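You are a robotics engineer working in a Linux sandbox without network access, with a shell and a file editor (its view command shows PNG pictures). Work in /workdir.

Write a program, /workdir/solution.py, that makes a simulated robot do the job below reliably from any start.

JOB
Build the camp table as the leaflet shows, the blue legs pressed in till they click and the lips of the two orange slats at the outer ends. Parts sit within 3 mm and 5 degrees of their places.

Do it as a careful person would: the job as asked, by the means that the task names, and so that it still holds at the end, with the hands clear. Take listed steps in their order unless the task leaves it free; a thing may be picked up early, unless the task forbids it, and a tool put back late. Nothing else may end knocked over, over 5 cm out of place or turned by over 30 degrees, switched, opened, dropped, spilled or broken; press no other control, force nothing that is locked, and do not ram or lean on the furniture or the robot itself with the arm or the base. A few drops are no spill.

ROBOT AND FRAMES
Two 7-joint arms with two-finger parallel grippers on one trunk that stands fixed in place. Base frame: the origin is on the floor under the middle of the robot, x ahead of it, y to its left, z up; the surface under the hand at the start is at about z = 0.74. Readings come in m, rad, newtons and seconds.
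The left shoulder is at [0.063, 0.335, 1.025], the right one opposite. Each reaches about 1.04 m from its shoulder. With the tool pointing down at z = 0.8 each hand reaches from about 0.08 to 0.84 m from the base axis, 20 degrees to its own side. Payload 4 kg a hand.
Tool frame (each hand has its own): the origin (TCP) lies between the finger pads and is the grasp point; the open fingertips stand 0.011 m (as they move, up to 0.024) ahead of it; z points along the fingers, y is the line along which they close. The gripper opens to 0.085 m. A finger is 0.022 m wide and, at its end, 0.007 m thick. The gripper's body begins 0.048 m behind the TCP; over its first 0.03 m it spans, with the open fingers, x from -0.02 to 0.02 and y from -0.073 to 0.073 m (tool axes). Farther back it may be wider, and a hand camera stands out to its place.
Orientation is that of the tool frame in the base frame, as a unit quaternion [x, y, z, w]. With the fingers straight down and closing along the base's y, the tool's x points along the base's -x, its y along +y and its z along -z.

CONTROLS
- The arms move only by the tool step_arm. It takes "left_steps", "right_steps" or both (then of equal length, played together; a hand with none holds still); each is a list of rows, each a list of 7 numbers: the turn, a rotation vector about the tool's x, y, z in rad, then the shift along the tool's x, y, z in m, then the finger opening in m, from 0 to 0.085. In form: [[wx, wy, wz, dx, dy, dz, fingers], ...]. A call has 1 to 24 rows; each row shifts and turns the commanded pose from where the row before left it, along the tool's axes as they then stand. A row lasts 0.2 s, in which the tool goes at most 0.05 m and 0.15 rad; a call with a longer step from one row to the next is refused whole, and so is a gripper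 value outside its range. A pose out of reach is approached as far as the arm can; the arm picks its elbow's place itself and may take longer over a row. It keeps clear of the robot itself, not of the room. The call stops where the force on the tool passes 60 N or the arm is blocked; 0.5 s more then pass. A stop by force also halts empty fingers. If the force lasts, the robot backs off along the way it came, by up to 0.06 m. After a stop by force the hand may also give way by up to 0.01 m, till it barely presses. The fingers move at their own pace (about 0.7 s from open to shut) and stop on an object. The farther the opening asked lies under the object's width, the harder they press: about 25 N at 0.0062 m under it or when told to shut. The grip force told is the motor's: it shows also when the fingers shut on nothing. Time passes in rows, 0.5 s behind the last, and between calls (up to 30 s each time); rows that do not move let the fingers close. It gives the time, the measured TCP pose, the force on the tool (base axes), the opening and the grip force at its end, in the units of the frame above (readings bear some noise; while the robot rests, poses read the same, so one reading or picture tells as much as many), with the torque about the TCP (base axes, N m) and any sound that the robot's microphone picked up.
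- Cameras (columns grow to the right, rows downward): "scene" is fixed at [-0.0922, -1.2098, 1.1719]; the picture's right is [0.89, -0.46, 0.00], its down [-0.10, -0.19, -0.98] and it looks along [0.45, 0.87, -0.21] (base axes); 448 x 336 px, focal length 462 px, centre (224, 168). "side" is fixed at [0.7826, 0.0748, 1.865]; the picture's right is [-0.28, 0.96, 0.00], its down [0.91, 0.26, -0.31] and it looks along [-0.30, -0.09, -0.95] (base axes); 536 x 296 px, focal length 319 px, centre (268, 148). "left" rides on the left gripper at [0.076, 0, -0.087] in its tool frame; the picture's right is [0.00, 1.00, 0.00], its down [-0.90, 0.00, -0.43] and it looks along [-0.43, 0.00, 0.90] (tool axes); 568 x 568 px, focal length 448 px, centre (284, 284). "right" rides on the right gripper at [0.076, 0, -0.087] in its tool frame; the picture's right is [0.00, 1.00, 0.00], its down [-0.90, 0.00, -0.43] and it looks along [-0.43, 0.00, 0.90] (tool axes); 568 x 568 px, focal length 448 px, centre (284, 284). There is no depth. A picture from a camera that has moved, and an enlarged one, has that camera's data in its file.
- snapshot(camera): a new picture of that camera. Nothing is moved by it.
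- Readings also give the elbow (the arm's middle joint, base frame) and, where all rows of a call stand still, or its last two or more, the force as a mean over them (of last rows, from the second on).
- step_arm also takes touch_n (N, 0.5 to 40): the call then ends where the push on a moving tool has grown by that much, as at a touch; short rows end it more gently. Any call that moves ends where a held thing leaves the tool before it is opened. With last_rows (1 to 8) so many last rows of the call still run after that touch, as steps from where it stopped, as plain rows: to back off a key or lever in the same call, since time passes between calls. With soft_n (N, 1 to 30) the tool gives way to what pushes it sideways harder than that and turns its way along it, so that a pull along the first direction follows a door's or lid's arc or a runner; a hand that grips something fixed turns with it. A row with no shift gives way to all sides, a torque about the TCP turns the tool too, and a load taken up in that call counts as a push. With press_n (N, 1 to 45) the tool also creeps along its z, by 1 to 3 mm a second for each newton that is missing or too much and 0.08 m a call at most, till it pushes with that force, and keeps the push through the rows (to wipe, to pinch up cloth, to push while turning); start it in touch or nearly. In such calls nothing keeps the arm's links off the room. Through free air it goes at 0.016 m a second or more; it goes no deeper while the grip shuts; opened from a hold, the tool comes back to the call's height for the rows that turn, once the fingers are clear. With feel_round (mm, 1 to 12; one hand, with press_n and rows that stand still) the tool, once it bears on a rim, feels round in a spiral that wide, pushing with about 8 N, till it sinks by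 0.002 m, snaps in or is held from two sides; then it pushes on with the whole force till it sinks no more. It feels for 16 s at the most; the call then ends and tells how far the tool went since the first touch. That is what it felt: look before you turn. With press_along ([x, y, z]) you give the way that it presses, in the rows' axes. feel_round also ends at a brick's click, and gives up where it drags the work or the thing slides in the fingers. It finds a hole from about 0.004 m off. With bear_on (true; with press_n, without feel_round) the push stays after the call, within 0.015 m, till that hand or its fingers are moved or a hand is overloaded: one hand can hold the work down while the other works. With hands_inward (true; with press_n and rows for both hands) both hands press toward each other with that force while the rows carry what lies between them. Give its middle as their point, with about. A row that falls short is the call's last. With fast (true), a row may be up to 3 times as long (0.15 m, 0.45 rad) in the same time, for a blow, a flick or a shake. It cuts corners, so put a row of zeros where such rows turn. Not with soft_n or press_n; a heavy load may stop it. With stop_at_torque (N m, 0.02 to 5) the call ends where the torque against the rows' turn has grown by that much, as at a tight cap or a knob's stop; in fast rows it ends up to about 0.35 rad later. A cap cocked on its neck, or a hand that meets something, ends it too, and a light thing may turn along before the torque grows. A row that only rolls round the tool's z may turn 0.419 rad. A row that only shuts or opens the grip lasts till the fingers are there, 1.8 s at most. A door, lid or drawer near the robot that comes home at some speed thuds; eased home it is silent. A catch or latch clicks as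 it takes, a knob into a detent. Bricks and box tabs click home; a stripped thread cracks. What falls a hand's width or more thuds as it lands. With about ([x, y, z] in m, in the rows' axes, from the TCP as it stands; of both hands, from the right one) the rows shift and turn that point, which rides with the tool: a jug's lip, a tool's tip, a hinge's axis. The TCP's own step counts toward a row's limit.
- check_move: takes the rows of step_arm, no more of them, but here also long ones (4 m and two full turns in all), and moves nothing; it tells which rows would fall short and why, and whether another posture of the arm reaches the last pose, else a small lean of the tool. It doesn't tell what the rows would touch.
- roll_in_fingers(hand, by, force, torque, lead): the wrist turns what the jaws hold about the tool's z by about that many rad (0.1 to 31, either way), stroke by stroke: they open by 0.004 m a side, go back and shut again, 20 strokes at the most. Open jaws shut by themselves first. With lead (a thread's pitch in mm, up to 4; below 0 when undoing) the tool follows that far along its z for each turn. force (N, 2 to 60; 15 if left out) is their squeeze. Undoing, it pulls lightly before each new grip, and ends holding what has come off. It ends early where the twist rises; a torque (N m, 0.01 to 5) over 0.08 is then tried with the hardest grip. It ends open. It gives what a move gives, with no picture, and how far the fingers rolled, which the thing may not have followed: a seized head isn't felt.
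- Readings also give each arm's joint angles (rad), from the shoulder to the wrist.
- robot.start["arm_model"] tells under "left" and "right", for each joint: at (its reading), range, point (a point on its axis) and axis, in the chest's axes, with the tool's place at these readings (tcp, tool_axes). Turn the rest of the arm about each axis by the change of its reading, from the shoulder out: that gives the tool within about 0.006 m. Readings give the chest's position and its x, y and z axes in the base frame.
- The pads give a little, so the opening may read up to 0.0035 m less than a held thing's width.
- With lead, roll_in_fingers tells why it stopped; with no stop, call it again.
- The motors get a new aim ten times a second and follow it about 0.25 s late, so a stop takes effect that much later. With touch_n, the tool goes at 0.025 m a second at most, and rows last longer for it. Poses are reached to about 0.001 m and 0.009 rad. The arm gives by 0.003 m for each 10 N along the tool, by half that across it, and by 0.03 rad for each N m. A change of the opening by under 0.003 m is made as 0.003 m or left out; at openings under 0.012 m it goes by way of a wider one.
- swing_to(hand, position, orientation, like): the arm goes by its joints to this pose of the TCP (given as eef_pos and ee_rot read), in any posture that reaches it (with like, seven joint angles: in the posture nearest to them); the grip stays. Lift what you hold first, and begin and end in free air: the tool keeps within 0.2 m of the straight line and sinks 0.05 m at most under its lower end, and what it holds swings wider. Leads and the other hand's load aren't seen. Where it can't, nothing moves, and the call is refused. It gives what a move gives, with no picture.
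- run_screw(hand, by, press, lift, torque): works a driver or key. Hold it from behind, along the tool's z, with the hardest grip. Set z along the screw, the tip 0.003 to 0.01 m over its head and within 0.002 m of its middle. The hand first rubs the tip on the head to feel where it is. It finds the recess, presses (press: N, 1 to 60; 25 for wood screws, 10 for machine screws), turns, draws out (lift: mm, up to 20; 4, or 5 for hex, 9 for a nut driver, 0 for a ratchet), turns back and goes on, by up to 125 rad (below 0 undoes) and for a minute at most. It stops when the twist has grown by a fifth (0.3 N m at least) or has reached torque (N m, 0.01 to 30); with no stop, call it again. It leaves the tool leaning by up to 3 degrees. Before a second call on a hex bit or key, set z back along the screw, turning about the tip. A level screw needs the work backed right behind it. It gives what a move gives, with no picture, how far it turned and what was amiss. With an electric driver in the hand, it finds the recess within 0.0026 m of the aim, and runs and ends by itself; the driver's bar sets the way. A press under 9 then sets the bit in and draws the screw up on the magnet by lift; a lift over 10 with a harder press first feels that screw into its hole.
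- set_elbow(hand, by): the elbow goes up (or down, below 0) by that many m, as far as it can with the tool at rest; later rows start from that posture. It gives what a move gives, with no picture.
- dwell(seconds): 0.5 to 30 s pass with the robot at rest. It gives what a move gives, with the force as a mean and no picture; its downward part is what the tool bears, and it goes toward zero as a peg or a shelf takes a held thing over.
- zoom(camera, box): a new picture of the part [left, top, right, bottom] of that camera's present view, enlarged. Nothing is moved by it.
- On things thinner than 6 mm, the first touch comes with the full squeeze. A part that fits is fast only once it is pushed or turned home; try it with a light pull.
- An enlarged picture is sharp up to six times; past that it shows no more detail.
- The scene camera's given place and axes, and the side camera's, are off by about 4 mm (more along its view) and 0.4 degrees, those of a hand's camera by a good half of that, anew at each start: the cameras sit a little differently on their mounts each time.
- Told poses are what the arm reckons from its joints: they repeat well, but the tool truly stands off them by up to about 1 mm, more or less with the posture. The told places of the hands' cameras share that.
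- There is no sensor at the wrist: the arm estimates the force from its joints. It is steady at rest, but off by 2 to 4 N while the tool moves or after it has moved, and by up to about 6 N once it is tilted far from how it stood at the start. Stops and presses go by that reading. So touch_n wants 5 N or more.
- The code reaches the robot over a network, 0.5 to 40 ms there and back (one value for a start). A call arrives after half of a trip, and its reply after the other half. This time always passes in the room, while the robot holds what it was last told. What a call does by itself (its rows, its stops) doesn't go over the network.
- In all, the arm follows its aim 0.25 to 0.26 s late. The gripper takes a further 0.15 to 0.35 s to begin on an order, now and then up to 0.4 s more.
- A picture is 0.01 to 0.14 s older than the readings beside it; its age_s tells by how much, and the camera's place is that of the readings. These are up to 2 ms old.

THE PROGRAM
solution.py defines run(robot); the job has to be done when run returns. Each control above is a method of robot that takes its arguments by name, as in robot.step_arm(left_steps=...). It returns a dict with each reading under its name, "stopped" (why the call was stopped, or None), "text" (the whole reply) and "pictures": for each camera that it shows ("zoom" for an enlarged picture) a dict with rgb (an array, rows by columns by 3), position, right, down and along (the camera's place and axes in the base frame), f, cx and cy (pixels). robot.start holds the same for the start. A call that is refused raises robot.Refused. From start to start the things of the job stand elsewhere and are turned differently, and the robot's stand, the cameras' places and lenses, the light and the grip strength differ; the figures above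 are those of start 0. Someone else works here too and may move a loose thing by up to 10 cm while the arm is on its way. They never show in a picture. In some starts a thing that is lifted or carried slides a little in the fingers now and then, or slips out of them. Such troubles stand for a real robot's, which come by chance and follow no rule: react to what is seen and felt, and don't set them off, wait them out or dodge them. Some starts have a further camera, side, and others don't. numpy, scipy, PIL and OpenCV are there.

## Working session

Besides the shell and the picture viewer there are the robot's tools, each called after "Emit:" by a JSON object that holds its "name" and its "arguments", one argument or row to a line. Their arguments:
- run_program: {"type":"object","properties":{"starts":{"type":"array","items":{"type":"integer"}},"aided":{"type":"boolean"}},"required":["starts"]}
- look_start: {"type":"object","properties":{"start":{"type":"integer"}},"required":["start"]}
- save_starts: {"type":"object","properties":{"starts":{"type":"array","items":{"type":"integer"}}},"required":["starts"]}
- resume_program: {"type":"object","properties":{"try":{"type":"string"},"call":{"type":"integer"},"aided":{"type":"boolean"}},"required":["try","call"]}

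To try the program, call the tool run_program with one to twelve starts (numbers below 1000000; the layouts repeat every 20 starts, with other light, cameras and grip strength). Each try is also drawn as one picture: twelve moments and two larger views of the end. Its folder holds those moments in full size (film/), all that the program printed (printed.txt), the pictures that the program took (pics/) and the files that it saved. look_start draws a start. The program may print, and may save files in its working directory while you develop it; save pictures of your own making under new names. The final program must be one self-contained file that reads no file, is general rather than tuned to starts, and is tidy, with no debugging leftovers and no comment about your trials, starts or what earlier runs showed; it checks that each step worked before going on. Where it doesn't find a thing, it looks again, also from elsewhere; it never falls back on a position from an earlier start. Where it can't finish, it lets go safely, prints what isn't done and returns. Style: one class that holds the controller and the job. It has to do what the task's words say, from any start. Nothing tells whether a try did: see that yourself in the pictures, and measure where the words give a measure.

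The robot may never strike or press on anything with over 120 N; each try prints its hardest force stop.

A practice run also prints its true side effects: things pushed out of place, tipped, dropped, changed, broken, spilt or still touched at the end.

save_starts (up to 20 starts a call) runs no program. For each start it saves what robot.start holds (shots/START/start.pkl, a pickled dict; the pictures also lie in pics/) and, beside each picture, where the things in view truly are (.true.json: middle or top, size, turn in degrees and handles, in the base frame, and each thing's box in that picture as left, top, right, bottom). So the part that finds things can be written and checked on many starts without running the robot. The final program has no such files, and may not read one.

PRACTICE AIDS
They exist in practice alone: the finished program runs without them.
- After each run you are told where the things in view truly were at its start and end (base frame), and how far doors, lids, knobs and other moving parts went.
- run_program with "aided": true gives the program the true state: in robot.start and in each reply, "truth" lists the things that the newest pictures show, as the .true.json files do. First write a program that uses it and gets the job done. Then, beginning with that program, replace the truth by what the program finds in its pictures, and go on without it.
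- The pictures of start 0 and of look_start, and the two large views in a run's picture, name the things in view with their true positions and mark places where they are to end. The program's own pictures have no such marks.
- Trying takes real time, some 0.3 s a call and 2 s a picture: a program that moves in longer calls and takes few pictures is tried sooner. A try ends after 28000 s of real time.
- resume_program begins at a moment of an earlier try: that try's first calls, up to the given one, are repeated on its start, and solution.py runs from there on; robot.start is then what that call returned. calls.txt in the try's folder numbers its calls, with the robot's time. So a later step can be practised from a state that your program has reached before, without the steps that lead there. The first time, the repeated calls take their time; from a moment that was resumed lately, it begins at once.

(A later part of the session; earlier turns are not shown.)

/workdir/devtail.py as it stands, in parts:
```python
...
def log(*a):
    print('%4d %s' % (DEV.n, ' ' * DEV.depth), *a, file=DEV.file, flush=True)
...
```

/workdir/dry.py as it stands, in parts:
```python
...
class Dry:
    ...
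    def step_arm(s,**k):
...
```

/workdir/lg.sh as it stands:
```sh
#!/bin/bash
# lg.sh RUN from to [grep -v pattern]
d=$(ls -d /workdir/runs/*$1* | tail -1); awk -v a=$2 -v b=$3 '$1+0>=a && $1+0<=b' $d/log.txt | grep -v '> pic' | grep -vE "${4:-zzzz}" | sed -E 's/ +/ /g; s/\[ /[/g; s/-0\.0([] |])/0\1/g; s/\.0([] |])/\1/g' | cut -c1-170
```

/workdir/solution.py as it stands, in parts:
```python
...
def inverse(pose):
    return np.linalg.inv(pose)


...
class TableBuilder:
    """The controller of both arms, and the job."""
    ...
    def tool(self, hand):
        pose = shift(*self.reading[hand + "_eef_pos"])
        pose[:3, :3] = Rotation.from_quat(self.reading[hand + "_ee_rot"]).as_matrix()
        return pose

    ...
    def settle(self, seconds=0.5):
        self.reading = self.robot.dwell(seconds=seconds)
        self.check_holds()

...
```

View /workdir/tmp/a.png

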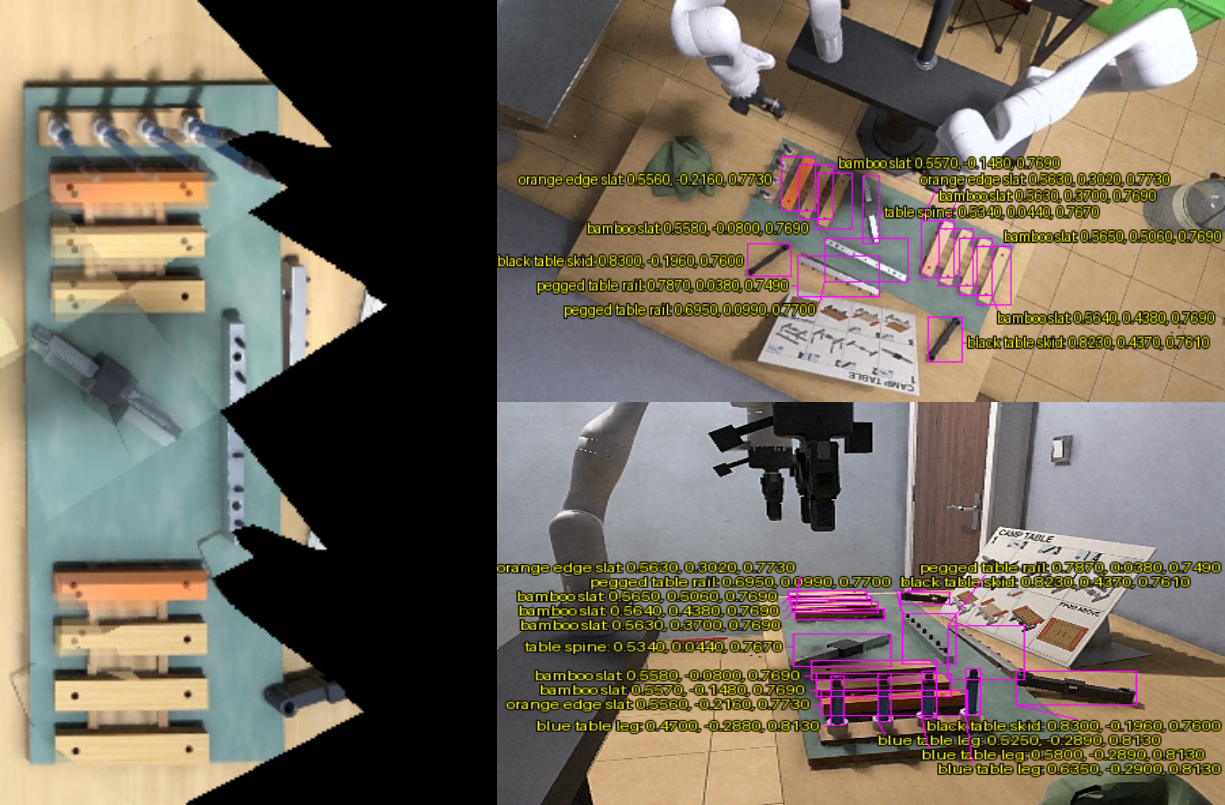

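```bash
cd /workdir && for r in runs/01[4-9]* runs/02*; do [ -f $r/log.txt ] || continue; n=$(grep -m1 -E 'left the (left|right) hand' $r/log.txt | awk '{print $1}'); if [ -n "$n" ]; then echo "== $r $n $(grep -cE 'SETBACK.*left the (left|right) hand' $r/log.txt)"; ./lg.sh $(basename $r) $((n-3)) $n 'fit|weight' | grep -E '> |SETBACK.*left the' | cut -c1-150; else echo "== $r none $(tail -1 $r/printed.txt)"; fi; done
```

```text
== runs/014_start60 none not done: [('rail', 1), ('bamboo', 0), ('bamboo', 1), ('bamboo', 2), ('bamboo', -1), ('bamboo', -2), ('orange', 3), ('orange', -3)]
== runs/014_start65 none not done: [('leg', (1, 1)), ('leg', (1, -1)), ('leg', (-1, 1)), ('leg', (-1, -1)), ('rail', -1), ('rail', 1), ('bamboo', 0), ('bamboo', 1), ('bamboo', 2), ('bamboo', -1), ('bamboo', -2), ('orange', 3), ('orange', -3)]
== runs/015_start60 none not done: [('spine', 0), ('skid', 1), ('skid', -1), ('leg', (1, 1)), ('leg', (1, -1)), ('leg', (-1, 1)), ('leg', (-1, -1)), ('rail', -1), ('rail', 1), ('bamboo', 0), ('bamboo', 1), ('bamboo', 2), ('bamboo', -1), ('bamboo', -2), ('orange', 3), ('orange', -3)]
== runs/015_start65 none not done: [('spine', 0), ('skid', 1), ('skid', -1), ('leg', (1, 1)), ('leg', (1, -1)), ('leg', (-1, 1)), ('leg', (-1, -1)), ('rail', -1), ('rail', 1), ('bamboo', 0), ('bamboo', 1), ('bamboo', 2), ('bamboo', -1), ('bamboo', -2), ('orange', 3), ('orange', -3)]
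== runs/016_start61 366 1
 363 > r 4 [561.7 -241.5 789.6|179.8 0.3 -0.6] F [-1.9 -2. 0.5] w 59.8 q7 -0.02 
 364 > r 1 [561.8 -241.5 790.1|179.8 0.3 -0.6] F [-2. -2.2 0.9] w 38.2 q7 -0.02 
 365 > r 3 [561.5 -241 819.8|179.8 0.3 -0.6] F [-1.6 -1.7 -0.2] w 38.2 q7 -0.04 
 366 > r 13 [539.2 100.4 976.2|179.8 0.3 -0.6] F [-1.9 -3.2 -0.5] w 0 q7 -0.67 stopped in row 13 (right hand): the held thing left the tool; the comma
 366 SETBACK the bamboo left the right hand
== runs/016_start62 261 1
 259 > l 8 [380.4 239.8 1101.6|179.8 -25 0.4] F [0.2 -0.5 0.7] w 85.3 q7 0.67 
 261 > r 6 [359.5 -520.3 1018.7|-180 -0.1 -17.2] F [-1.2 0.2 -1.1] w 0 q7 0.27 stopped in row 6 (right hand): the held thing left the tool; the comman
 261 SETBACK the leg left the right hand
== runs/016_start64 none not done: bamboo, leg, orange, rail, skid
== runs/016_start66 none not done: bamboo, leg, orange, rail, skid
== runs/016_start67 50 1
 47 > l 4 [354.6 -17.4 780.6|179.2 0.5 -38.4] F [-2.1 1.6 1.2] w 64.5 q7 0.32 
 48 > l 1 [354.6 -17.4 780.9|179.1 0.5 -38.4] F [-2. 1.5 0.7] w 43.9 q7 0.33 
 49 > l 3 [354.7 -17.4 810.2|179.2 0.6 -38.4] F [-0.8 1. -2.5] w 43.9 q7 0.30 
 50 > l 8 [408 34.1 810.6|179.8 0 -91.1] F [-1.1 0.2 -0.3] w 33.3 q7 1.31 stopped in row 8 (left hand): the held thing left the tool; the commanded po
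 50 SETBACK the spine left the left hand
== runs/016_start68 none 
== runs/017_start69 none 
== runs/017_start70 none 
== runs/017_start71 none 
== runs/017_start72 none 
== runs/017_start73 none 
== runs/018_start69 71 2
 68 > r 1 [586.4 -384.7 769|-179.3 0.3 -89] F [1. -1.1 -0.8] w 17.9 q7 -1.26 
 69 > r 3 [586.9 -385 798.7|-179.3 0.2 -89] F [0.6 -0.4 -0.5] w 18.2 q7 -1.27 
 70 > r 19 [586.8 -384.8 804.1|-179.2 0.3 -89] F [-0.5 -1.6 0.3] w 0 q7 -1.27 in row 1 (right hand): the held thing left the tool; the comma 
 71 SETBACK the skid left the right hand
== runs/018_start70 none the table is built
== runs/018_start71 none not done: rail, bamboo, orange
== runs/018_start72 none not done: bamboo, orange
== runs/019_start80 47 1
 44 > l 1 [407.7 43.1 780.4|179.9 0 -36] F [1.1 0.3 -0.7] w 44.1 q7 -0.42 
 45 > l 3 [407.8 43.2 810.5|179.9 0 -36] F [0.9 -0.5 -1.8] w 44.1 q7 -0.39 
 46 > l 8 [419.6 0.1 810.4|-179.9 0.1 -90] F [1.2 1. 0.3] w 33.1 q7 0.32 in row 8 (left hand): the held thing left the tool; the comman 
 47 SETBACK the spine left the left hand
== runs/019_start81 none not done: rail, bamboo, orange
== runs/019_start82 none the table is built
== runs/019_start84 none the table is built
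== runs/019_start86 72 1
 69 > l 4 [786.8 437.3 780.5|-177.2 24.5 158.4] F [1. 1.1 1.9] w 38.5 q7 -2.08 
 70 > l 1 [786.8 437.2 780.6|-177.2 24.5 158.9] F [1.1 1.2 1.7] w 17.9 q7 -2.09 
 71 > l 3 [786.1 437.7 810.8|-177.2 24.5 158.9] F [0.4 1.5 1.3] w 0 q7 -2.11 in row 3 (left hand): the held thing left the tool; the comman 
 72 SETBACK the skid left the left hand
== runs/019_start87 none the table is built
== runs/020_start85 none the table is built
== runs/020_start88 none the table is built
== runs/020_start93 none the table is built
== runs/020_start94 none the table is built
== runs/020_start95 none not done: spine, skid, leg, rail, bamboo, orange
== runs/020_start98 none the table is built
```

```bash
cd /workdir && cat > devdrop.py <<'E'
# ---- dev only: lets parts fall on purpose, to exercise the recovery
DROP = SimpleNamespace(rng=None, armed=None, done=0, most=5, chance={}, seen=set())
_line_up = TableBuilder.line_up
def line_up_(self, hand, key, *a):
    if DROP.rng is None:
        DROP.rng = np.random.default_rng(int(np.asarray(self.robot.start['pictures']['scene']['rgb']).sum()) if 'pictures' in self.robot.start else 0)
        DROP.chance = CHANCES[DROP.rng.integers(len(CHANCES))]
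    if key not in DROP.seen:
        DROP.seen.add(key)
        if DROP.done < DROP.most and DROP.rng.random() < DROP.chance.get(key[0], 0):
            DROP.armed = hand; DROP.done += 1
    return _line_up(self, hand, key, *a)
TableBuilder.line_up = line_up_
_play = TableBuilder.play
def play_(self, paths, **guard):
    hand = DROP.armed
    if hand in paths and self.held[hand] and len(paths[hand]) > 4:
        DROP.armed = None; path = paths[hand]; j = int(DROP.rng.integers(0, min(len(path), 23))); aim = self.aim[hand]; rows = []
        for i, pose in enumerate((path + [path[-1]] * 3)[:min(j + 2, 24)]):
            step, aim = inverse(aim) @ pose, pose
            rows.append([*Rotation.from_matrix(step[:3, :3]).as_rotvec(), *step[:3, 3], self.held[hand].width + 0.008 if i >= j else 0.0])
        log('DROP', self.held[hand].kind, 'row', j, 'of', len(path))
        self.robot.step_arm(**{hand + '_steps': np.array(rows).tolist()})
        self.robot.step_arm(**{hand + '_steps': [[0, 0, 0, 0, 0, 0, self.held[hand].width + 0.008]]})
        self.reading = self.robot.step_arm(**{hand + '_steps': [[0.0] * 7]})
        self.aim[hand] = self.tool(hand); self.settle(1.0)
        return False
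    return _play(self, paths, **guard)
TableBuilder.play = play_
CHANCES = [dict(leg=.8, rail=.5, bamboo=.4, orange=.5), dict(skid=.4, rail=.6, bamboo=.5, orange=.7), dict(bamboo=.6, orange=1)]
E
cat > mkd.sh <<'E'
#!/bin/bash
cd /workdir; cat src/*.py devtail.py devdrop.py > solution.py; echo 'TableBuilder.PATIENCE = 4' >> solution.py; [ -n "$1" ] && echo "$1" >> solution.py; python -c "import solution"
E
chmod +x mkd.sh; ./mkd.sh; cp solution.py /tmp/keep.py
```

```text
(no output)
```

Emit:
{"name": "run_program", "arguments": {
  "starts": [100,101,104,105,107,109,110,111]
}}

```text
start 100: the program ran to its end; ended at 1257 s after 897 calls; force stops 0; side effects: none; picture: runs/022_start100/film.png
truly, at the start (base frame, m): table spine middle [0.408, 0.043, 0.767], turned -36.0 degrees; black table skid middle [0.699, 0.263, 0.76], turned -78.0 degrees; pegged table rail middle [0.561, -0.023, 0.77], turned -94.0 degrees; black table skid middle [0.641, -0.294, 0.764], turned 48.0 degrees; pegged table rail middle [0.618, -0.018, 0.77], turned -88.0 degrees; bamboo slat middle [0.418, 0.395, 0.769], turned -90.0 degrees; bamboo slat middle [0.418, 0.327, 0.769], turned -90.0 degrees; bamboo slat middle [0.418, 0.259, 0.769], turned -90.0 degrees; bamboo slat middle [0.418, -0.191, 0.769], turned -90.0 degrees; bamboo slat middle [0.418, -0.259, 0.769], turned -90.0 degrees; orange edge slat middle [0.418, 0.191, 0.773], turned -90.0 degrees; orange edge slat middle [0.418, -0.327, 0.773], turned -90.0 degrees; blue table leg middle [0.333, -0.4, 0.813], turned -90.0 degrees; blue table leg middle [0.388, -0.4, 0.813], turned -90.0 degrees; blue table leg middle [0.443, -0.4, 0.813], turned -90.0 degrees; blue table leg middle [0.498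, -0.4, 0.813], turned -90.0 degrees
truly, at the end (base frame, m): table spine middle [0.421, -0.006, 0.767], turned -90.0 degrees; black table skid middle [0.42, -0.111, 0.767], turned -91.0 degrees; pegged table rail middle [0.351, -0.004, 0.854], turned -91.0 degrees; black table skid middle [0.422, 0.1, 0.767], turned 89.0 degrees; pegged table rail middle [0.491, -0.008, 0.854], turned -91.0 degrees; bamboo slat middle [0.421, -0.09, 0.863], turned -91.0 degrees; bamboo slat middle [0.421, 0.078, 0.863], turned -91.0 degrees; bamboo slat middle [0.422, 0.036, 0.863], turned -91.0 degrees; bamboo slat middle [0.421, -0.006, 0.863], turned -91.0 degrees; bamboo slat middle [0.42, -0.047, 0.863], turned -92.0 degrees; orange edge slat middle [0.423, 0.12, 0.868], turned 89.0 degrees; orange edge slat middle [0.42, -0.132, 0.868], turned -91.0 degrees; blue table leg middle [0.35, -0.11, 0.808], turned -61.0 degrees; blue table leg middle [0.49, -0.112, 0.808], turned -61.0 degrees; blue table leg middle [0.352, 0.101, 0.808], turned -31.0 degrees; blue table leg middle [0.492, 0.098, 0.808], turned -18.0 degrees
setback: the spine is no longer where it was
setback: the bamboo left the right hand
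setback: the bamboo left the left hand
setback: the bamboo left the left hand
setback: the bamboo left the left hand
setback: the orange left the right hand
setback: the orange left the right hand
the table is built

start 101: the program ran to its end; ended at 651 s after 419 calls; force stops 0; side effects: none; picture: runs/022_start101/film.png
truly, at the start (base frame, m): table spine middle [0.542, -0.038, 0.767], turned -47.0 degrees; black table skid middle [0.768, 0.396, 0.767], turned 87.0 degrees; pegged table rail middle [0.699, 0.006, 0.77], turned -90.0 degrees; black table skid middle [0.804, -0.368, 0.762], turned -100.0 degrees; pegged table rail middle [0.749, 0.006, 0.77], turned -90.0 degrees; bamboo slat middle [0.566, 0.412, 0.769], turned -90.0 degrees; bamboo slat middle [0.566, 0.344, 0.769], turned -90.0 degrees; bamboo slat middle [0.566, 0.276, 0.769], turned -90.0 degrees; bamboo slat middle [0.563, -0.174, 0.769], turned -90.0 degrees; bamboo slat middle [0.562, -0.242, 0.769], turned -90.0 degrees; orange edge slat middle [0.565, 0.208, 0.773], turned -90.0 degrees; orange edge slat middle [0.562, -0.31, 0.773], turned -90.0 degrees; blue table leg middle [0.477, -0.383, 0.813], turned -90.0 degrees; blue table leg middle [0.532, -0.383, 0.813], turned -90.0 degrees; blue table leg middle [0.587, -0.383, 0.813], turned -90.0 degrees; blue table leg middle [0.642, -0.384, 0.813], turned -90.0 degrees
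truly, at the end (base frame, m): table spine middle [0.539, 0.02, 0.767], turned -90.0 degrees; black table skid middle [0.538, 0.125, 0.767], turned 90.0 degrees; pegged table rail middle [0.699, 0.006, 0.77], turned -90.0 degrees; black table skid middle [0.539, -0.085, 0.767], turned -90.0 degrees; pegged table rail middle [0.749, 0.006, 0.77], turned -90.0 degrees; bamboo slat middle [0.566, 0.412, 0.769], turned -90.0 degrees; bamboo slat middle [0.566, 0.344, 0.769], turned -90.0 degrees; bamboo slat middle [0.566, 0.276, 0.769], turned -90.0 degrees; bamboo slat middle [0.563, -0.174, 0.769], turned -90.0 degrees; bamboo slat middle [0.562, -0.242, 0.769], turned -90.0 degrees; orange edge slat middle [0.565, 0.208, 0.773], turned -90.0 degrees; orange edge slat middle [0.562, -0.31, 0.773], turned -90.0 degrees; blue table leg middle [0.478, -0.381, 0.813], turned -82.0 degrees; blue table leg middle [0.468, 0.126, 0.808], turned -30.0 degrees; blue table leg middle [0.707, 0.24, 0.762], turned -1.0 degrees; blue table leg middle [0.608, 0.125, 0.808], turned -61.0 degrees
setback: the leg left the right hand
setback: the leg can't be taken where it lies
setback: the leg can't be taken where it lies
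setback: the leg can't be taken where it lies
solution.py:2166: UserWarning: Gimbal lock detected. Setting third angle to zero since it is not possible to uniquely determine all angles.
  log(name, *map(brief, a), '' if name != 'fill' else 't=%.0f clock=%.0f' % (time.time() - DEV.t0, self.reading['clock'])); DEV.depth += 1
setback: the right hand did not get through
setback: the right hand did not get through
not done: leg, rail, bamboo, orange

start 104: the program ran to its end; ended at 780 s after 530 calls; force stops 0; side effects: none; picture: runs/022_start104/film.png
truly, at the start (base frame, m): table spine middle [0.487, -0.141, 0.767], turned -160.0 degrees; black table skid middle [0.722, 0.339, 0.767], turned -102.0 degrees; pegged table rail middle [0.66, -0.072, 0.77], turned -90.0 degrees; black table skid middle [0.753, -0.462, 0.763], turned -54.0 degrees; pegged table rail middle [0.71, -0.072, 0.77], turned -90.0 degrees; bamboo slat middle [0.527, 0.333, 0.769], turned -90.0 degrees; bamboo slat middle [0.527, 0.265, 0.769], turned -90.0 degrees; bamboo slat middle [0.526, 0.197, 0.769], turned -90.0 degrees; bamboo slat middle [0.525, -0.253, 0.769], turned -90.0 degrees; bamboo slat middle [0.525, -0.321, 0.769], turned -90.0 degrees; orange edge slat middle [0.526, 0.129, 0.773], turned -90.0 degrees; orange edge slat middle [0.524, -0.389, 0.773], turned -90.0 degrees; blue table leg middle [0.439, -0.461, 0.813], turned -90.0 degrees; blue table leg middle [0.494, -0.461, 0.813], turned -90.0 degrees; blue table leg middle [0.549, -0.462, 0.813], turned -90.0 degrees; blue table leg middle [0.604, -0.462, 0.813], turned -90.0 degrees
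truly, at the end (base frame, m): table spine middle [0.501, -0.061, 0.767], turned -90.0 degrees; black table skid middle [0.501, 0.044, 0.767], turned -90.0 degrees; pegged table rail middle [0.66, -0.072, 0.77], turned -90.0 degrees; black table skid middle [0.5, -0.167, 0.767], turned 90.0 degrees; pegged table rail middle [0.71, -0.072, 0.77], turned -90.0 degrees; bamboo slat middle [0.527, 0.333, 0.769], turned -90.0 degrees; bamboo slat middle [0.527, 0.265, 0.769], turned -90.0 degrees; bamboo slat middle [0.526, 0.197, 0.769], turned -90.0 degrees; bamboo slat middle [0.523, -0.25, 0.769], turned -90.0 degrees; bamboo slat middle [0.528, -0.327, 0.769], turned -95.0 degrees; orange edge slat middle [0.526, 0.129, 0.773], turned -90.0 degrees; orange edge slat middle [0.474, -0.449, 0.765], turned -104.0 degrees; blue table leg middle [0.571, 0.043, 0.808], turned -30.0 degrees; blue table leg middle [0.431, 0.044, 0.808], turned -10.0 degrees; blue table leg middle [0.57, -0.167, 0.808], turned 167.0 degrees; blue table leg middle [0.578, -0.472, 0.771], turned -96.0 degrees
setback: the right hand did not get through
setback: the right hand did not get through
setback: the leg is not seen in the right hand
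setback: the leg is not seen in the right hand
setback: the leg left the right hand
setback: the leg left the right hand
setback: the leg can't be taken where it lies
setback: the leg can't be taken where it lies
setback: the leg can't be taken where it lies
setback: the leg can't be taken where it lies
setback: the leg can't be taken where it lies
not done: leg, rail, bamboo, orange

start 105: the program ran to its end; ended at 963 s after 669 calls; force stops 0; side effects: none; picture: runs/022_start105/film.png
truly, at the start (base frame, m): table spine middle [0.443, 0.098, 0.767], turned -122.0 degrees; black table skid middle [0.686, 0.357, 0.765], turned 112.0 degrees; pegged table rail middle [0.603, 0.09, 0.77], turned -90.0 degrees; black table skid middle [0.72, -0.241, 0.752], turned 15.0 degrees; pegged table rail middle [0.653, 0.09, 0.77], turned -90.0 degrees; bamboo slat middle [0.468, 0.495, 0.769], turned -90.0 degrees; bamboo slat middle [0.468, 0.427, 0.769], turned -90.0 degrees; bamboo slat middle [0.468, 0.359, 0.769], turned -90.0 degrees; bamboo slat middle [0.468, -0.091, 0.769], turned -90.0 degrees; bamboo slat middle [0.468, -0.159, 0.769], turned -90.0 degrees; orange edge slat middle [0.468, 0.291, 0.773], turned -90.0 degrees; orange edge slat middle [0.468, -0.227, 0.773], turned -90.0 degrees; blue table leg middle [0.383, -0.3, 0.813], turned -90.0 degrees; blue table leg middle [0.438, -0.3, 0.813], turned -90.0 degrees; blue table leg middle [0.493, -0.3, 0.813], turned -90.0 degrees; blue table leg middle [0.548, -0.3, 0.813], turned -90.0 degrees
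truly, at the end (base frame, m): table spine middle [0.451, 0.1, 0.767], turned -89.0 degrees; black table skid middle [0.45, 0.205, 0.767], turned 91.0 degrees; pegged table rail middle [0.381, 0.099, 0.854], turned -89.0 degrees; black table skid middle [0.452, -0.006, 0.767], turned 90.0 degrees; pegged table rail middle [0.521, 0.1, 0.854], turned -89.0 degrees; bamboo slat middle [0.468, 0.495, 0.769], turned -90.0 degrees; bamboo slat middle [0.468, 0.427, 0.769], turned -90.0 degrees; bamboo slat middle [0.462, 0.302, 0.769], turned 89.0 degrees; bamboo slat middle [0.452, 0.099, 0.863], turned -89.0 degrees; bamboo slat middle [0.468, -0.159, 0.769], turned -90.0 degrees; orange edge slat middle [0.47, 0.259, 0.771], turned -90.0 degrees; orange edge slat middle [0.468, -0.227, 0.773], turned -90.0 degrees; blue table leg middle [0.382, -0.006, 0.808], turned -29.0 degrees; blue table leg middle [0.522, -0.005, 0.808], turned -60.0 degrees; blue table leg middle [0.38, 0.204, 0.808], turned -30.0 degrees; blue table leg middle [0.52, 0.206, 0.808], turned 0.0 degrees
setback: the bamboo left the right hand
setback: the bamboo left the left hand
setback: the left hand missed the bamboo
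setback: the bamboo can't be taken where it lies
setback: the left hand missed the bamboo
setback: the left hand met something on its way to the orange
not done: bamboo, orange

start 107: the program ran to its end; ended at 1173 s after 865 calls; force stops 0; side effects: none; picture: runs/022_start107/film.png
truly, at the start (base frame, m): table spine middle [0.354, -0.017, 0.767], turned 142.0 degrees; black table skid middle [0.606, 0.424, 0.767], turned 162.0 degrees; pegged table rail middle [0.543, 0.019, 0.77], turned -92.0 degrees; black table skid middle [0.646, -0.264, 0.762], turned 84.0 degrees; pegged table rail middle [0.593, 0.018, 0.77], turned -92.0 degrees; bamboo slat middle [0.42, 0.428, 0.769], turned -92.0 degrees; bamboo slat middle [0.418, 0.36, 0.769], turned -92.0 degrees; bamboo slat middle [0.416, 0.292, 0.769], turned -92.0 degrees; bamboo slat middle [0.403, -0.158, 0.769], turned -92.0 degrees; bamboo slat middle [0.401, -0.226, 0.769], turned -92.0 degrees; orange edge slat middle [0.414, 0.224, 0.773], turned -92.0 degrees; orange edge slat middle [0.399, -0.294, 0.773], turned -92.0 degrees; blue table leg middle [0.312, -0.364, 0.813], turned -92.0 degrees; blue table leg middle [0.367, -0.366, 0.813], turned -92.0 degrees; blue table leg middle [0.422, -0.367, 0.813], turned -92.0 degrees; blue table leg middle [0.477, -0.369, 0.813], turned -92.0 degrees
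truly, at the end (base frame, m): table spine middle [0.412, 0.033, 0.767], turned 88.0 degrees; black table skid middle [0.409, -0.072, 0.767], turned 88.0 degrees; pegged table rail middle [0.343, 0.036, 0.854], turned -92.0 degrees; black table skid middle [0.417, 0.138, 0.767], turned 88.0 degrees; pegged table rail middle [0.483, 0.031, 0.854], turned -92.0 degrees; bamboo slat middle [0.41, -0.051, 0.863], turned -92.0 degrees; bamboo slat middle [0.416, 0.117, 0.863], turned -92.0 degrees; bamboo slat middle [0.414, 0.075, 0.863], turned -92.0 degrees; bamboo slat middle [0.413, 0.033, 0.863], turned -92.0 degrees; bamboo slat middle [0.412, -0.008, 0.863], turned -92.0 degrees; orange edge slat middle [0.418, 0.16, 0.868], turned 88.0 degrees; orange edge slat middle [0.408, -0.092, 0.868], turned -93.0 degrees; blue table leg middle [0.339, -0.069, 0.808], turned 142.0 degrees; blue table leg middle [0.479, -0.074, 0.808], turned 3.0 degrees; blue table leg middle [0.347, 0.141, 0.808], turned -34.0 degrees; blue table leg middle [0.487, 0.135, 0.808], turned -34.0 degrees
setback: the leg left the right hand
setback: the leg left the right hand
setback: the rail left the right hand
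setback: the bamboo left the right hand
the table is built

start 109: the program ran to its end; ended at 1540 s after 876 calls; force stops 0; side effects: table leg on the floor; picture: runs/022_start109/film.png
truly, at the start (base frame, m): table spine middle [0.309, 0.044, 0.767], turned 119.0 degrees; black table skid middle [0.605, 0.378, 0.752], turned -178.0 degrees; pegged table rail middle [0.5, 0.046, 0.77], turned -92.0 degrees; black table skid middle [0.585, -0.344, 0.752], turned -179.0 degrees; pegged table rail middle [0.55, 0.045, 0.77], turned -92.0 degrees; bamboo slat middle [0.377, 0.455, 0.769], turned -92.0 degrees; bamboo slat middle [0.375, 0.387, 0.769], turned -92.0 degrees; bamboo slat middle [0.373, 0.319, 0.769], turned -92.0 degrees; bamboo slat middle [0.36, -0.131, 0.769], turned -92.0 degrees; bamboo slat middle [0.358, -0.199, 0.769], turned -92.0 degrees; orange edge slat middle [0.371, 0.251, 0.773], turned -92.0 degrees; orange edge slat middle [0.357, -0.267, 0.773], turned -92.0 degrees; blue table leg middle [0.269, -0.338, 0.813], turned -92.0 degrees; blue table leg middle [0.324, -0.339, 0.813], turned -92.0 degrees; blue table leg middle [0.379, -0.341, 0.813], turned -92.0 degrees; blue table leg middle [0.434, -0.342, 0.813], turned -92.0 degrees
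truly, at the end (base frame, m): table spine middle [0.367, 0.06, 0.767], turned 88.0 degrees; black table skid middle [0.364, -0.047, 0.767], turned -92.0 degrees; pegged table rail middle [0.5, 0.046, 0.77], turned -92.0 degrees; black table skid middle [0.37, 0.165, 0.767], turned -90.0 degrees; pegged table rail middle [0.55, 0.045, 0.77], turned -92.0 degrees; bamboo slat middle [0.377, 0.455, 0.769], turned -92.0 degrees; bamboo slat middle [0.375, 0.387, 0.769], turned -92.0 degrees; bamboo slat middle [0.373, 0.319, 0.769], turned -92.0 degrees; bamboo slat middle [0.36, -0.131, 0.769], turned -92.0 degrees; bamboo slat middle [0.358, -0.199, 0.769], turned -92.0 degrees; orange edge slat middle [0.371, 0.251, 0.773], turned -92.0 degrees; orange edge slat middle [0.357, -0.267, 0.773], turned -92.0 degrees; blue table leg middle [0.3, 0.166, 0.808], turned -32.0 degrees; blue table leg middle [0.561, -0.402, 0.007], turned 139.0 degrees; blue table leg middle [0.44, 0.165, 0.808], turned -32.0 degrees; blue table leg middle [0.434, -0.049, 0.808], turned -32.0 degrees
setback: the leg left the right hand
setback: the leg left the right hand
solution.py:2166: UserWarning: Gimbal lock detected. Setting third angle to zero since it is not possible to uniquely determine all angles.
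  log(name, *map(brief, a), '' if name != 'fill' else 't=%.0f clock=%.0f' % (time.time() - DEV.t0, self.reading['clock'])); DEV.depth += 1
setback: the leg left the right hand
setback: the leg left the right hand
setback: no loose leg is found
setback: no loose leg is found
setback: no loose leg is found
setback: no loose leg is found
setback: no loose leg is found
not done: leg, rail, bamboo, orange

start 110: the program ran to its end; ended at 1599 s after 1161 calls; force stops 0; side effects: table slat was dropped, not set down; table slat was dropped, not set down; table slat was dropped, not set down; table slat was dropped, not set down; picture: runs/022_start110/film.png
truly, at the start (base frame, m): table spine middle [0.501, -0.009, 0.767], turned 56.0 degrees; black table skid middle [0.827, 0.322, 0.761], turned -85.0 degrees; pegged table rail middle [0.688, -0.027, 0.77], turned -92.0 degrees; black table skid middle [0.793, -0.378, 0.752], turned -177.0 degrees; pegged table rail middle [0.738, -0.028, 0.77], turned -92.0 degrees; bamboo slat middle [0.564, 0.381, 0.769], turned -92.0 degrees; bamboo slat middle [0.562, 0.314, 0.769], turned -92.0 degrees; bamboo slat middle [0.56, 0.246, 0.769], turned -92.0 degrees; bamboo slat middle [0.548, -0.204, 0.769], turned -92.0 degrees; bamboo slat middle [0.546, -0.272, 0.769], turned -92.0 degrees; orange edge slat middle [0.558, 0.178, 0.773], turned -92.0 degrees; orange edge slat middle [0.544, -0.34, 0.773], turned -92.0 degrees; blue table leg middle [0.457, -0.411, 0.813], turned -92.0 degrees; blue table leg middle [0.512, -0.412, 0.813], turned -92.0 degrees; blue table leg middle [0.567, -0.414, 0.813], turned -92.0 degrees; blue table leg middle [0.622, -0.415, 0.813], turned -92.0 degrees
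truly, at the end (base frame, m): table spine middle [0.532, -0.016, 0.767], turned 87.0 degrees; black table skid middle [0.527, -0.121, 0.767], turned -93.0 degrees; pegged table rail middle [0.463, -0.012, 0.854], turned -93.0 degrees; black table skid middle [0.539, 0.089, 0.767], turned -93.0 degrees; pegged table rail middle [0.603, -0.019, 0.854], turned -93.0 degrees; bamboo slat middle [0.529, -0.099, 0.863], turned -93.0 degrees; bamboo slat middle [0.538, 0.068, 0.863], turned -93.0 degrees; bamboo slat middle [0.536, 0.027, 0.863], turned -93.0 degrees; bamboo slat middle [0.533, -0.016, 0.863], turned 87.0 degrees; bamboo slat middle [0.53, -0.058, 0.863], turned -93.0 degrees; orange edge slat middle [0.56, 0.156, 0.782], turned -139.0 degrees; orange edge slat middle [0.544, -0.34, 0.773], turned -92.0 degrees; blue table leg middle [0.457, -0.118, 0.808], turned -64.0 degrees; blue table leg middle [0.469, 0.093, 0.808], turned -44.0 degrees; blue table leg middle [0.609, 0.085, 0.808], turned -65.0 degrees; leg holder middle [0.539, -0.413, 0.769], turned -92.0 degrees
setback: the spine is no longer where it was
setback: the bamboo left the right hand
setback: the bamboo does not sit in its place
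setback: the rail does not sit in its place
setback: the bamboo left the left hand
setback: the bamboo left the left hand
setback: the bamboo left the right hand
setback: the bamboo left the left hand
setback: the orange left the left hand
setback: the left hand missed the orange
setback: the orange can't be taken where it lies
setback: the orange can't be taken where it lies
setback: the orange can't be taken where it lies
not done: orange

start 111: the program ran to its end; ended at 1309 s after 918 calls; force stops 0; side effects: none; picture: runs/022_start111/film.png
truly, at the start (base frame, m): table spine middle [0.547, 0.037, 0.767], turned 148.0 degrees; black table skid middle [0.824, 0.388, 0.762], turned -110.0 degrees; pegged table rail middle [0.713, 0.055, 0.77], turned -90.0 degrees; black table skid middle [0.803, -0.303, 0.764], turned 129.0 degrees; pegged table rail middle [0.763, 0.055, 0.77], turned -90.0 degrees; bamboo slat middle [0.579, 0.46, 0.769], turned -90.0 degrees; bamboo slat middle [0.579, 0.392, 0.769], turned -90.0 degrees; bamboo slat middle [0.579, 0.324, 0.769], turned -90.0 degrees; bamboo slat middle [0.578, -0.126, 0.769], turned -90.0 degrees; bamboo slat middle [0.578, -0.194, 0.769], turned -90.0 degrees; orange edge slat middle [0.578, 0.256, 0.773], turned -90.0 degrees; orange edge slat middle [0.578, -0.262, 0.773], turned -90.0 degrees; blue table leg middle [0.493, -0.335, 0.813], turned -90.0 degrees; blue table leg middle [0.548, -0.335, 0.813], turned -90.0 degrees; blue table leg middle [0.603, -0.335, 0.813], turned -90.0 degrees; blue table leg middle [0.658, -0.335, 0.813], turned -90.0 degrees
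truly, at the end (base frame, m): table spine middle [0.551, 0.064, 0.767], turned 90.0 degrees; black table skid middle [0.551, -0.042, 0.767], turned -90.0 degrees; pegged table rail middle [0.482, 0.064, 0.854], turned 90.0 degrees; black table skid middle [0.552, 0.169, 0.767], turned 90.0 degrees; pegged table rail middle [0.622, 0.063, 0.854], turned -90.0 degrees; bamboo slat middle [0.552, -0.02, 0.863], turned -90.0 degrees; bamboo slat middle [0.553, 0.148, 0.863], turned -90.0 degrees; bamboo slat middle [0.551, 0.105, 0.863], turned -90.0 degrees; bamboo slat middle [0.551, 0.063, 0.863], turned -90.0 degrees; bamboo slat middle [0.552, 0.022, 0.863], turned -91.0 degrees; orange edge slat middle [0.553, 0.189, 0.868], turned 90.0 degrees; orange edge slat middle [0.552, -0.062, 0.868], turned -90.0 degrees; blue table leg middle [0.482, 0.169, 0.808], turned -30.0 degrees; blue table leg middle [0.621, -0.042, 0.808], turned -61.0 degrees; blue table leg middle [0.481, -0.042, 0.808], turned -61.0 degrees; blue table leg middle [0.622, 0.168, 0.808], turned -61.0 degrees
setback: the spine left the left hand
setback: the rail left the left hand
setback: the rail left the left hand
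setback: the rail is no longer where it was
setback: the bamboo left the left hand
setback: the bamboo left the left hand
setback: the orange left the left hand
the table is built
```

```bash
cd /workdir && for s in 101 104; do echo == $s; ./lg.sh 022_start$s 0 3000 | grep -E 'SETBACK|DROP|END|SHORT|REFUSED|missing|take (left|right)|set_down|fill' | sed -E 's/(orange|bamboo|skid|spine|rail)\[[^]]*\] //g' | cut -c1-190 | tail -32; done
```

```text
== 101
 35 fill (spine,0) t=129 clock=53
 35 take left way[0 0 13.6|180 0 0]64 
 45 set_down left [537 18 767.4|0 0 -90.5] 
 58 fill (skid,1) t=160 clock=108
 58 take left way[-42 0 16.1|180 0 0]38 
 93 fill (skid,-1) t=206 clock=146
 94 take right way[-36.2 0 17|180 -15 0]38 
 135 fill (leg,(1,1)) t=258 clock=191
 135 take right leg[641 -384 765.6|0 -0.2 0] way[0 0 59|180 -12 0]34 
 172 fill (leg,(1,-1)) t=298 clock=232
 172 take right leg[585.8 -383.7 765.6|0.1 0.1 0] way[0 0 59|180 0 0]34 
 182 DROP leg row 8 of 16
 186 SETBACK the leg left the right hand
 200 fill (leg,(1,-1)) t=328 clock=268
 200 SETBACK the leg can't be taken where it lies
 224 fill (leg,(1,-1)) t=391 clock=311
 224 SETBACK the leg can't be taken where it lies
 280 fill (leg,(1,-1)) t=499 clock=396
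 280 take left leg[520.1 -104.8 784|179.6 75.4 -80.5] way[-23.1 0 4.4|0 70 0]34 
 287 SETBACK the leg can't be taken where it lies
 345 fill (leg,(1,-1)) t=654 clock=509
 345 take left leg[520.6 -105.6 782|179.6 77 -80.6] way[-23.1 0 4.4|0 70 0]34 
 355 set_down left [704.7 185 762.7|-89.5 90 0] 
 365 take right leg[530.6 -383.3 765.5|-0.1 0.1 0] way[0 0 59|180 0 0]34 
 394 fill (leg,(-1,1)) t=783 clock=613
 394 take right leg[475.5 -383.2 765.7|-0.2 0.2 0] way[0 0 59|180 0 0]34 
 404 DROP leg row 10 of 11
 408 SETBACK the right hand did not get through
 410 set_down right [476 -382.5 765.2|0 0 0] 
 415 SETBACK the right hand did not get through
 419 END t=813
== 104
 132 fill (leg,(1,1)) t=257 clock=199
 132 take right leg[438.5 -461.6 763.8|-0.1 0.3 0] way[0 0 59|180 0 -30]34 
 142 DROP leg row 14 of 16
 146 SETBACK the right hand did not get through
 148 fill (leg,(1,1)) t=276 clock=222
 166 fill (leg,(1,-1)) t=293 clock=238
 166 take right leg[604.5 -462 764.6|0 -0.3 0] way[0 0 59|180 0 0]34 
 176 DROP leg row 7 of 16
 180 SETBACK the right hand did not get through
 182 fill (leg,(1,-1)) t=313 clock=261
 187 SETBACK the leg is not seen in the right hand
 189 set_down right [604.1 -461.8 764.5|0.1 -0.2 0] 
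 198 SETBACK the leg left the right hand
 255 fill (leg,(1,-1)) t=506 clock=341
 278 take right leg[486.3 -494.1 764.9|0.2 -0.1 0] way[0 0 59|180 0 -30]34 
 310 fill (leg,(-1,1)) t=585 clock=446
 310 take right leg[539.7 -507.5 765|0.4 0 0] way[0 0 59|180 0 -30]34 
 320 DROP leg row 4 of 11
 324 SETBACK the leg left the right hand
 350 fill (leg,(-1,1)) t=644 clock=489
 350 take right leg[506.6 -407 765.1|-0.1 75 91.7] way[-19.4 0 54.9|180 53 180]34 
 386 fill (leg,(-1,-1)) t=696 clock=546
 386 SETBACK the leg can't be taken where it lies
 401 fill (leg,(-1,-1)) t=733 clock=568
 401 SETBACK the leg can't be taken where it lies
 413 fill (leg,(-1,-1)) t=759 clock=587
 413 SETBACK the leg can't be taken where it lies
 469 fill (leg,(-1,-1)) t=852 clock=656
 469 SETBACK the leg can't be taken where it lies
 529 fill (leg,(-1,-1)) t=929 clock=760
 529 SETBACK the leg can't be taken where it lies
 530 END t=941
```

```bash
cd /workdir && ./lg.sh 022_start104 140 200 'sfit|weight|fit (bamboo|orange|rail|skid|spine)' | cut -c1-150 | head -75; ./lg.sh 022_start101 200 200 | grep -E 'leg\[' | sed -E 's/(orange|bamboo|skid|spine|rail)\[[^]]*\] //g' | cut -c1-200;  grep -E '^ *200 .*missing' runs/022_start101/log.txt | grep -oE 'leg\[[^]]*\]'; grep -E '^ *(386|529) .*missing' runs/022_start104/log.txt | grep -oE '(leg|orange)\[[^]]*\]'
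```

```text
 140 > r 7 [441.3 -461.8 825.3|179.9 0.2 -29.7] F [0.1 1.6 0.7] w 33.8 q7 -0.33 
 141 > r 1 [441.3 -461.8 825.3|179.9 0.2 -29.7] F [0. 1.4 0.9] w 14.1 q7 -0.33 
 141 take = True
 142 > r 3 [440.7 -462.5 855.3|179.9 0.2 -29.7] F [0.2 0.3 -0.3] w 14.1 q7 -0.31 
 142 insert right (leg,(1,1)) [0 0 0|0 0 60] 
 142 line_up right (leg,(1,1)) [0 0 0|0 0 60] [0. 0. 26.] 
 142 DROP leg row 14 of 16
 143 > r 16 [569.1 43.8 875.3|-180 0.1 30.6] F [0.9 0.4 -1.4] w 22.8 q7 -0.29 
 144 > r 1 [569.1 43.7 875.1|180 0 30.6] F [1. 0.5 -0.9] w 22.8 q7 -0.29 
 145 > r 1 [569.1 43.7 875.1|180 0 30.6] F [1. 0.3 -0.7] w 14.1 q7 -0.29 
 146 SETBACK the right hand did not get through
 146 withdraw 
 147 > r 1 [569.1 43.7 875.1|180 0 30.6] F [1. 0.4 -0.8] w 14.1 q7 -0.29 
 148 > r 3 [569.5 44.2 915.8|180 0 30.6] F [-0.7 0.2 -1.4] w 14.1 q7 -0.27 
 148 fill (leg,(1,1)) t=276 clock=222
 148 insert right (leg,(1,1)) [0 0 0|0 0 60] 
 148 line_up right (leg,(1,1)) [0 0 0|0 0 60] [0. 0. 26.] 
 149 > r 2 [569.8 45.1 869.3|180 0 30.5] F [1.3 0.9 0. ] w 14.1 q7 -0.29 
 151 fit leg v1 [567.6 42.7 809.7|-0.1 0.6 60.6] d [-2.2 -1.7 -0.9] 0.5 n222 s0.57 
 152 > r 1 [572.3 44.3 851.9|-179.8 -0.5 30.1] F [-0.9 2.3 0.4] w 14.1 q7 -0.32 
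 153 > r 1 [572.2 43.9 845.2|-179.8 -0.4 30.1] F [1.9 0.6 -0.5] w 14.1 q7 -0.32 
 155 fit leg v1 [570.4 42.1 785.3|-0.3 -0.1 60.1] d [0. -0.1 -0.3] 0.3 n222 s0.54 
 156 > r 1 [571.4 44.6 845|-179.8 -0.4 30.1] F [1.9 1.1 -0.3] w 14.1 q7 -0.32 
 158 fit leg v1 [569.8 42.7 785.1|-0.3 -0.2 60.1] d [-0. -0.1 -0. ] 0 n220 s0.54 
 158 feed right [-0. -0. -1000.] 0.012 0.014 
 159 > r 5 [571.7 44.6 833|-179.8 -0.4 30.1] F [-0.3 1.1 0.8] w 14.1 q7 -0.32 
 160 > r 4 [571.8 44.6 820.2|-179.8 -0.5 30] F [0.2 0.5 3.3] w 14.1 q7 -0.33 
 160 feed = True
 160 bear_down right 30 
 161 > r 1 [571.8 44.7 820.1|-179.8 -0.4 30] F [-1.2 -0.7 9. ] w 14.1 q7 -0.33 
 162 > r 1 [572.3 45.1 819.9|-179.9 -0.5 30] F [-2.7 -2. 14.6] w 14.1 q7 -0.33 
 163 > r 1 [572.4 45.2 819|-179.8 -0.6 30.1] F [-3.4 -1.6 16.7] w 14.1 q7 -0.33 snap
 163 bear_down = True
 164 > r 2 [572 44.8 819.2|-179.8 -0.6 30] F [0.6 1.8 1.4] w 14.1 q7 -0.33 
 164 let_go right 
 165 > r 1 [571.6 44.5 819.4|-179.6 -0.6 30] F [1.5 1.1 0.9] w 23.6 q7 -0.32 
 166 > r 3 [571.9 43.4 894.8|-179.5 -0.6 30] F [1.8 0. -0.5] w 23.6 q7 -0.29 
 166 fill (leg,(1,-1)) t=293 clock=238
 166 take right leg[604.5 -462 764.6|0 -0.3 0] way[0 0 59|180 0 0]34 
 167 > r 15 [604.4 -461.8 962.5|-179.9 -0.3 -0.1] F [1.5 -0.1 -0.6] w 33.4 q7 0.08 
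 169 fit leg v1 [604.1 -462 764.1|0 -0.2 0] d [-0.3 0. -0.4] 0.1 n191 s0.66 
 170 > r 2 [604.2 -461.3 898.2|179.9 -0.3 0] F [1.1 0.7 -1.4] w 33.4 q7 0.06 
 172 fit leg v1 [604.1 -461.8 764.2|0.1 -0.3 0] d [-0. 0.2 0.1] 0.1 n194 s0.70 
 172 fit leg v2 [604.1 -461.8 764.5|0.1 -0.2 0] d [-0. -0.1 0.3] 0.1 n385 s0.67 
 173 > r 1 [604.2 -461.1 889.9|179.9 -0.2 0] F [-0.3 0.8 0.3] w 33.4 q7 0.06 
 174 > r 7 [604.5 -460.8 822.7|179.9 -0.3 0] F [1.5 0.5 -0.7] w 33.4 q7 0.04 
 175 > r 1 [604.5 -460.8 822.7|179.9 -0.3 0] F [1.4 0.4 -0.8] w 14.1 q7 0.04 
 175 take = True
 176 > r 3 [604.6 -461.4 853|-179.9 0 0] F [-0.7 0.8 -0.1] w 14.1 q7 0.03 
 176 insert right (leg,(1,-1)) [0 0 0|0 0 60] 
 176 line_up right (leg,(1,-1)) [0 0 0|0 0 60] [0. 0. 26.] 
 176 DROP leg row 7 of 16
 177 > r 9 [517.1 -209.3 873.7|180 -0.1 30.3] F [1. -0.3 0.7] w 22.8 q7 -0.02 
 178 > r 1 [517.1 -209.5 873.6|-179.8 -0.1 30.1] F [1. -0.6 0.7] w 22.8 q7 -0.02 
 179 > r 1 [518.5 -209.1 877.8|179.7 -0.4 30.1] F [2.1 2.1 5.9] w 12.2 q7 -0.03 
 180 SETBACK the right hand did not get through
 180 withdraw 
 181 > r 1 [518.3 -209.2 877.8|179.8 -0.3 30.1] F [1.8 2.1 5.8] w 12.2 q7 -0.03 
 182 > r 3 [517.8 -209.4 913.4|-179.8 -0.1 30.1] F [1.2 0.8 -0.9] w 9.9 q7 0.01 
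 182 fill (leg,(1,-1)) t=313 clock=261
 182 insert right (leg,(1,-1)) [0 0 0|0 0 60] 
 182 line_up right (leg,(1,-1)) [0 0 0|0 0 60] [0. 0. 26.] 
 183 > r 7 [428.2 42 866.1|-179.5 -0.1 60.1] F [0.4 0.6 -0.6] w 9.9 q7 -0.09 
 185 > r 1 [430 41.9 869.4|180 0 60.1] F [1.3 2.1 -1. ] w 9.9 q7 -0.09 
 187 fit leg v1 [431.8 44.8 810.5|-0.3 -1.9 60.1] d [2.2 3.6 -0.2] 1.9 n144 s0.12 BAD
 187 SETBACK the leg is not seen in the right hand
 187 withdraw 
 188 > r 1 [429.9 42 869.5|179.9 -0.1 60.1] F [1.2 1.9 -1.1] w 9.9 q7 -0.09 
 189 > r 3 [430.1 42.1 909.5|179.9 -0.1 60.1] F [0.3 0.5 -1. ] w 9.9 q7 -0.06 
 189 lay_aside right 
 189 set_down right [604.1 -461.8 764.5|0.1 -0.2 0] 
 190 > r 14 [604.8 -461.4 873.2|-179.9 0 0.5] F [2.3 1.3 -0.1] w 9.9 q7 0.07 
 191 > r 1 [606.7 -461.5 856.5|179.9 -0.2 0.3] F [3. 1.2 5.4] w 9.9 q7 0.05 
 193 > r 1 [605.3 -461.7 854.8|179.9 -0.2 -0.1] F [3.2 0.7 5.7] w 9.9 q7 0.04 
 195 fit leg v1 [610.5 -461.6 795.4|-0.1 -2.6 -0.2] d [4.9 0.2 -0.2] 2.5 n144 s0.23 BAD
 200 weight 92 leg[520.1 -105.2 781|179.5 77.4 -80.6]
 200 shift_aside leg[520.1 -105.2 781.1|179.5 77.6 -80.7] [468.1 125.5 759.4|0 0 -0.3] 
leg[475.6 -383.2 765.8|-0.1 0.2 -0.0]
leg[530.7 -383.5 765.5|-0.1 0.1 -0.0]
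leg[520.1 -105.2 781.1|179.5 77.6 -80.7]
orange[526.3 129.7 769.2|0.8 0.0 179.8]
orange[473.5 -449.0 759.5|0.4 -0.1 166.5]
leg[531.2 -466.4 782.2|-179.5 74.6 172.2]
```

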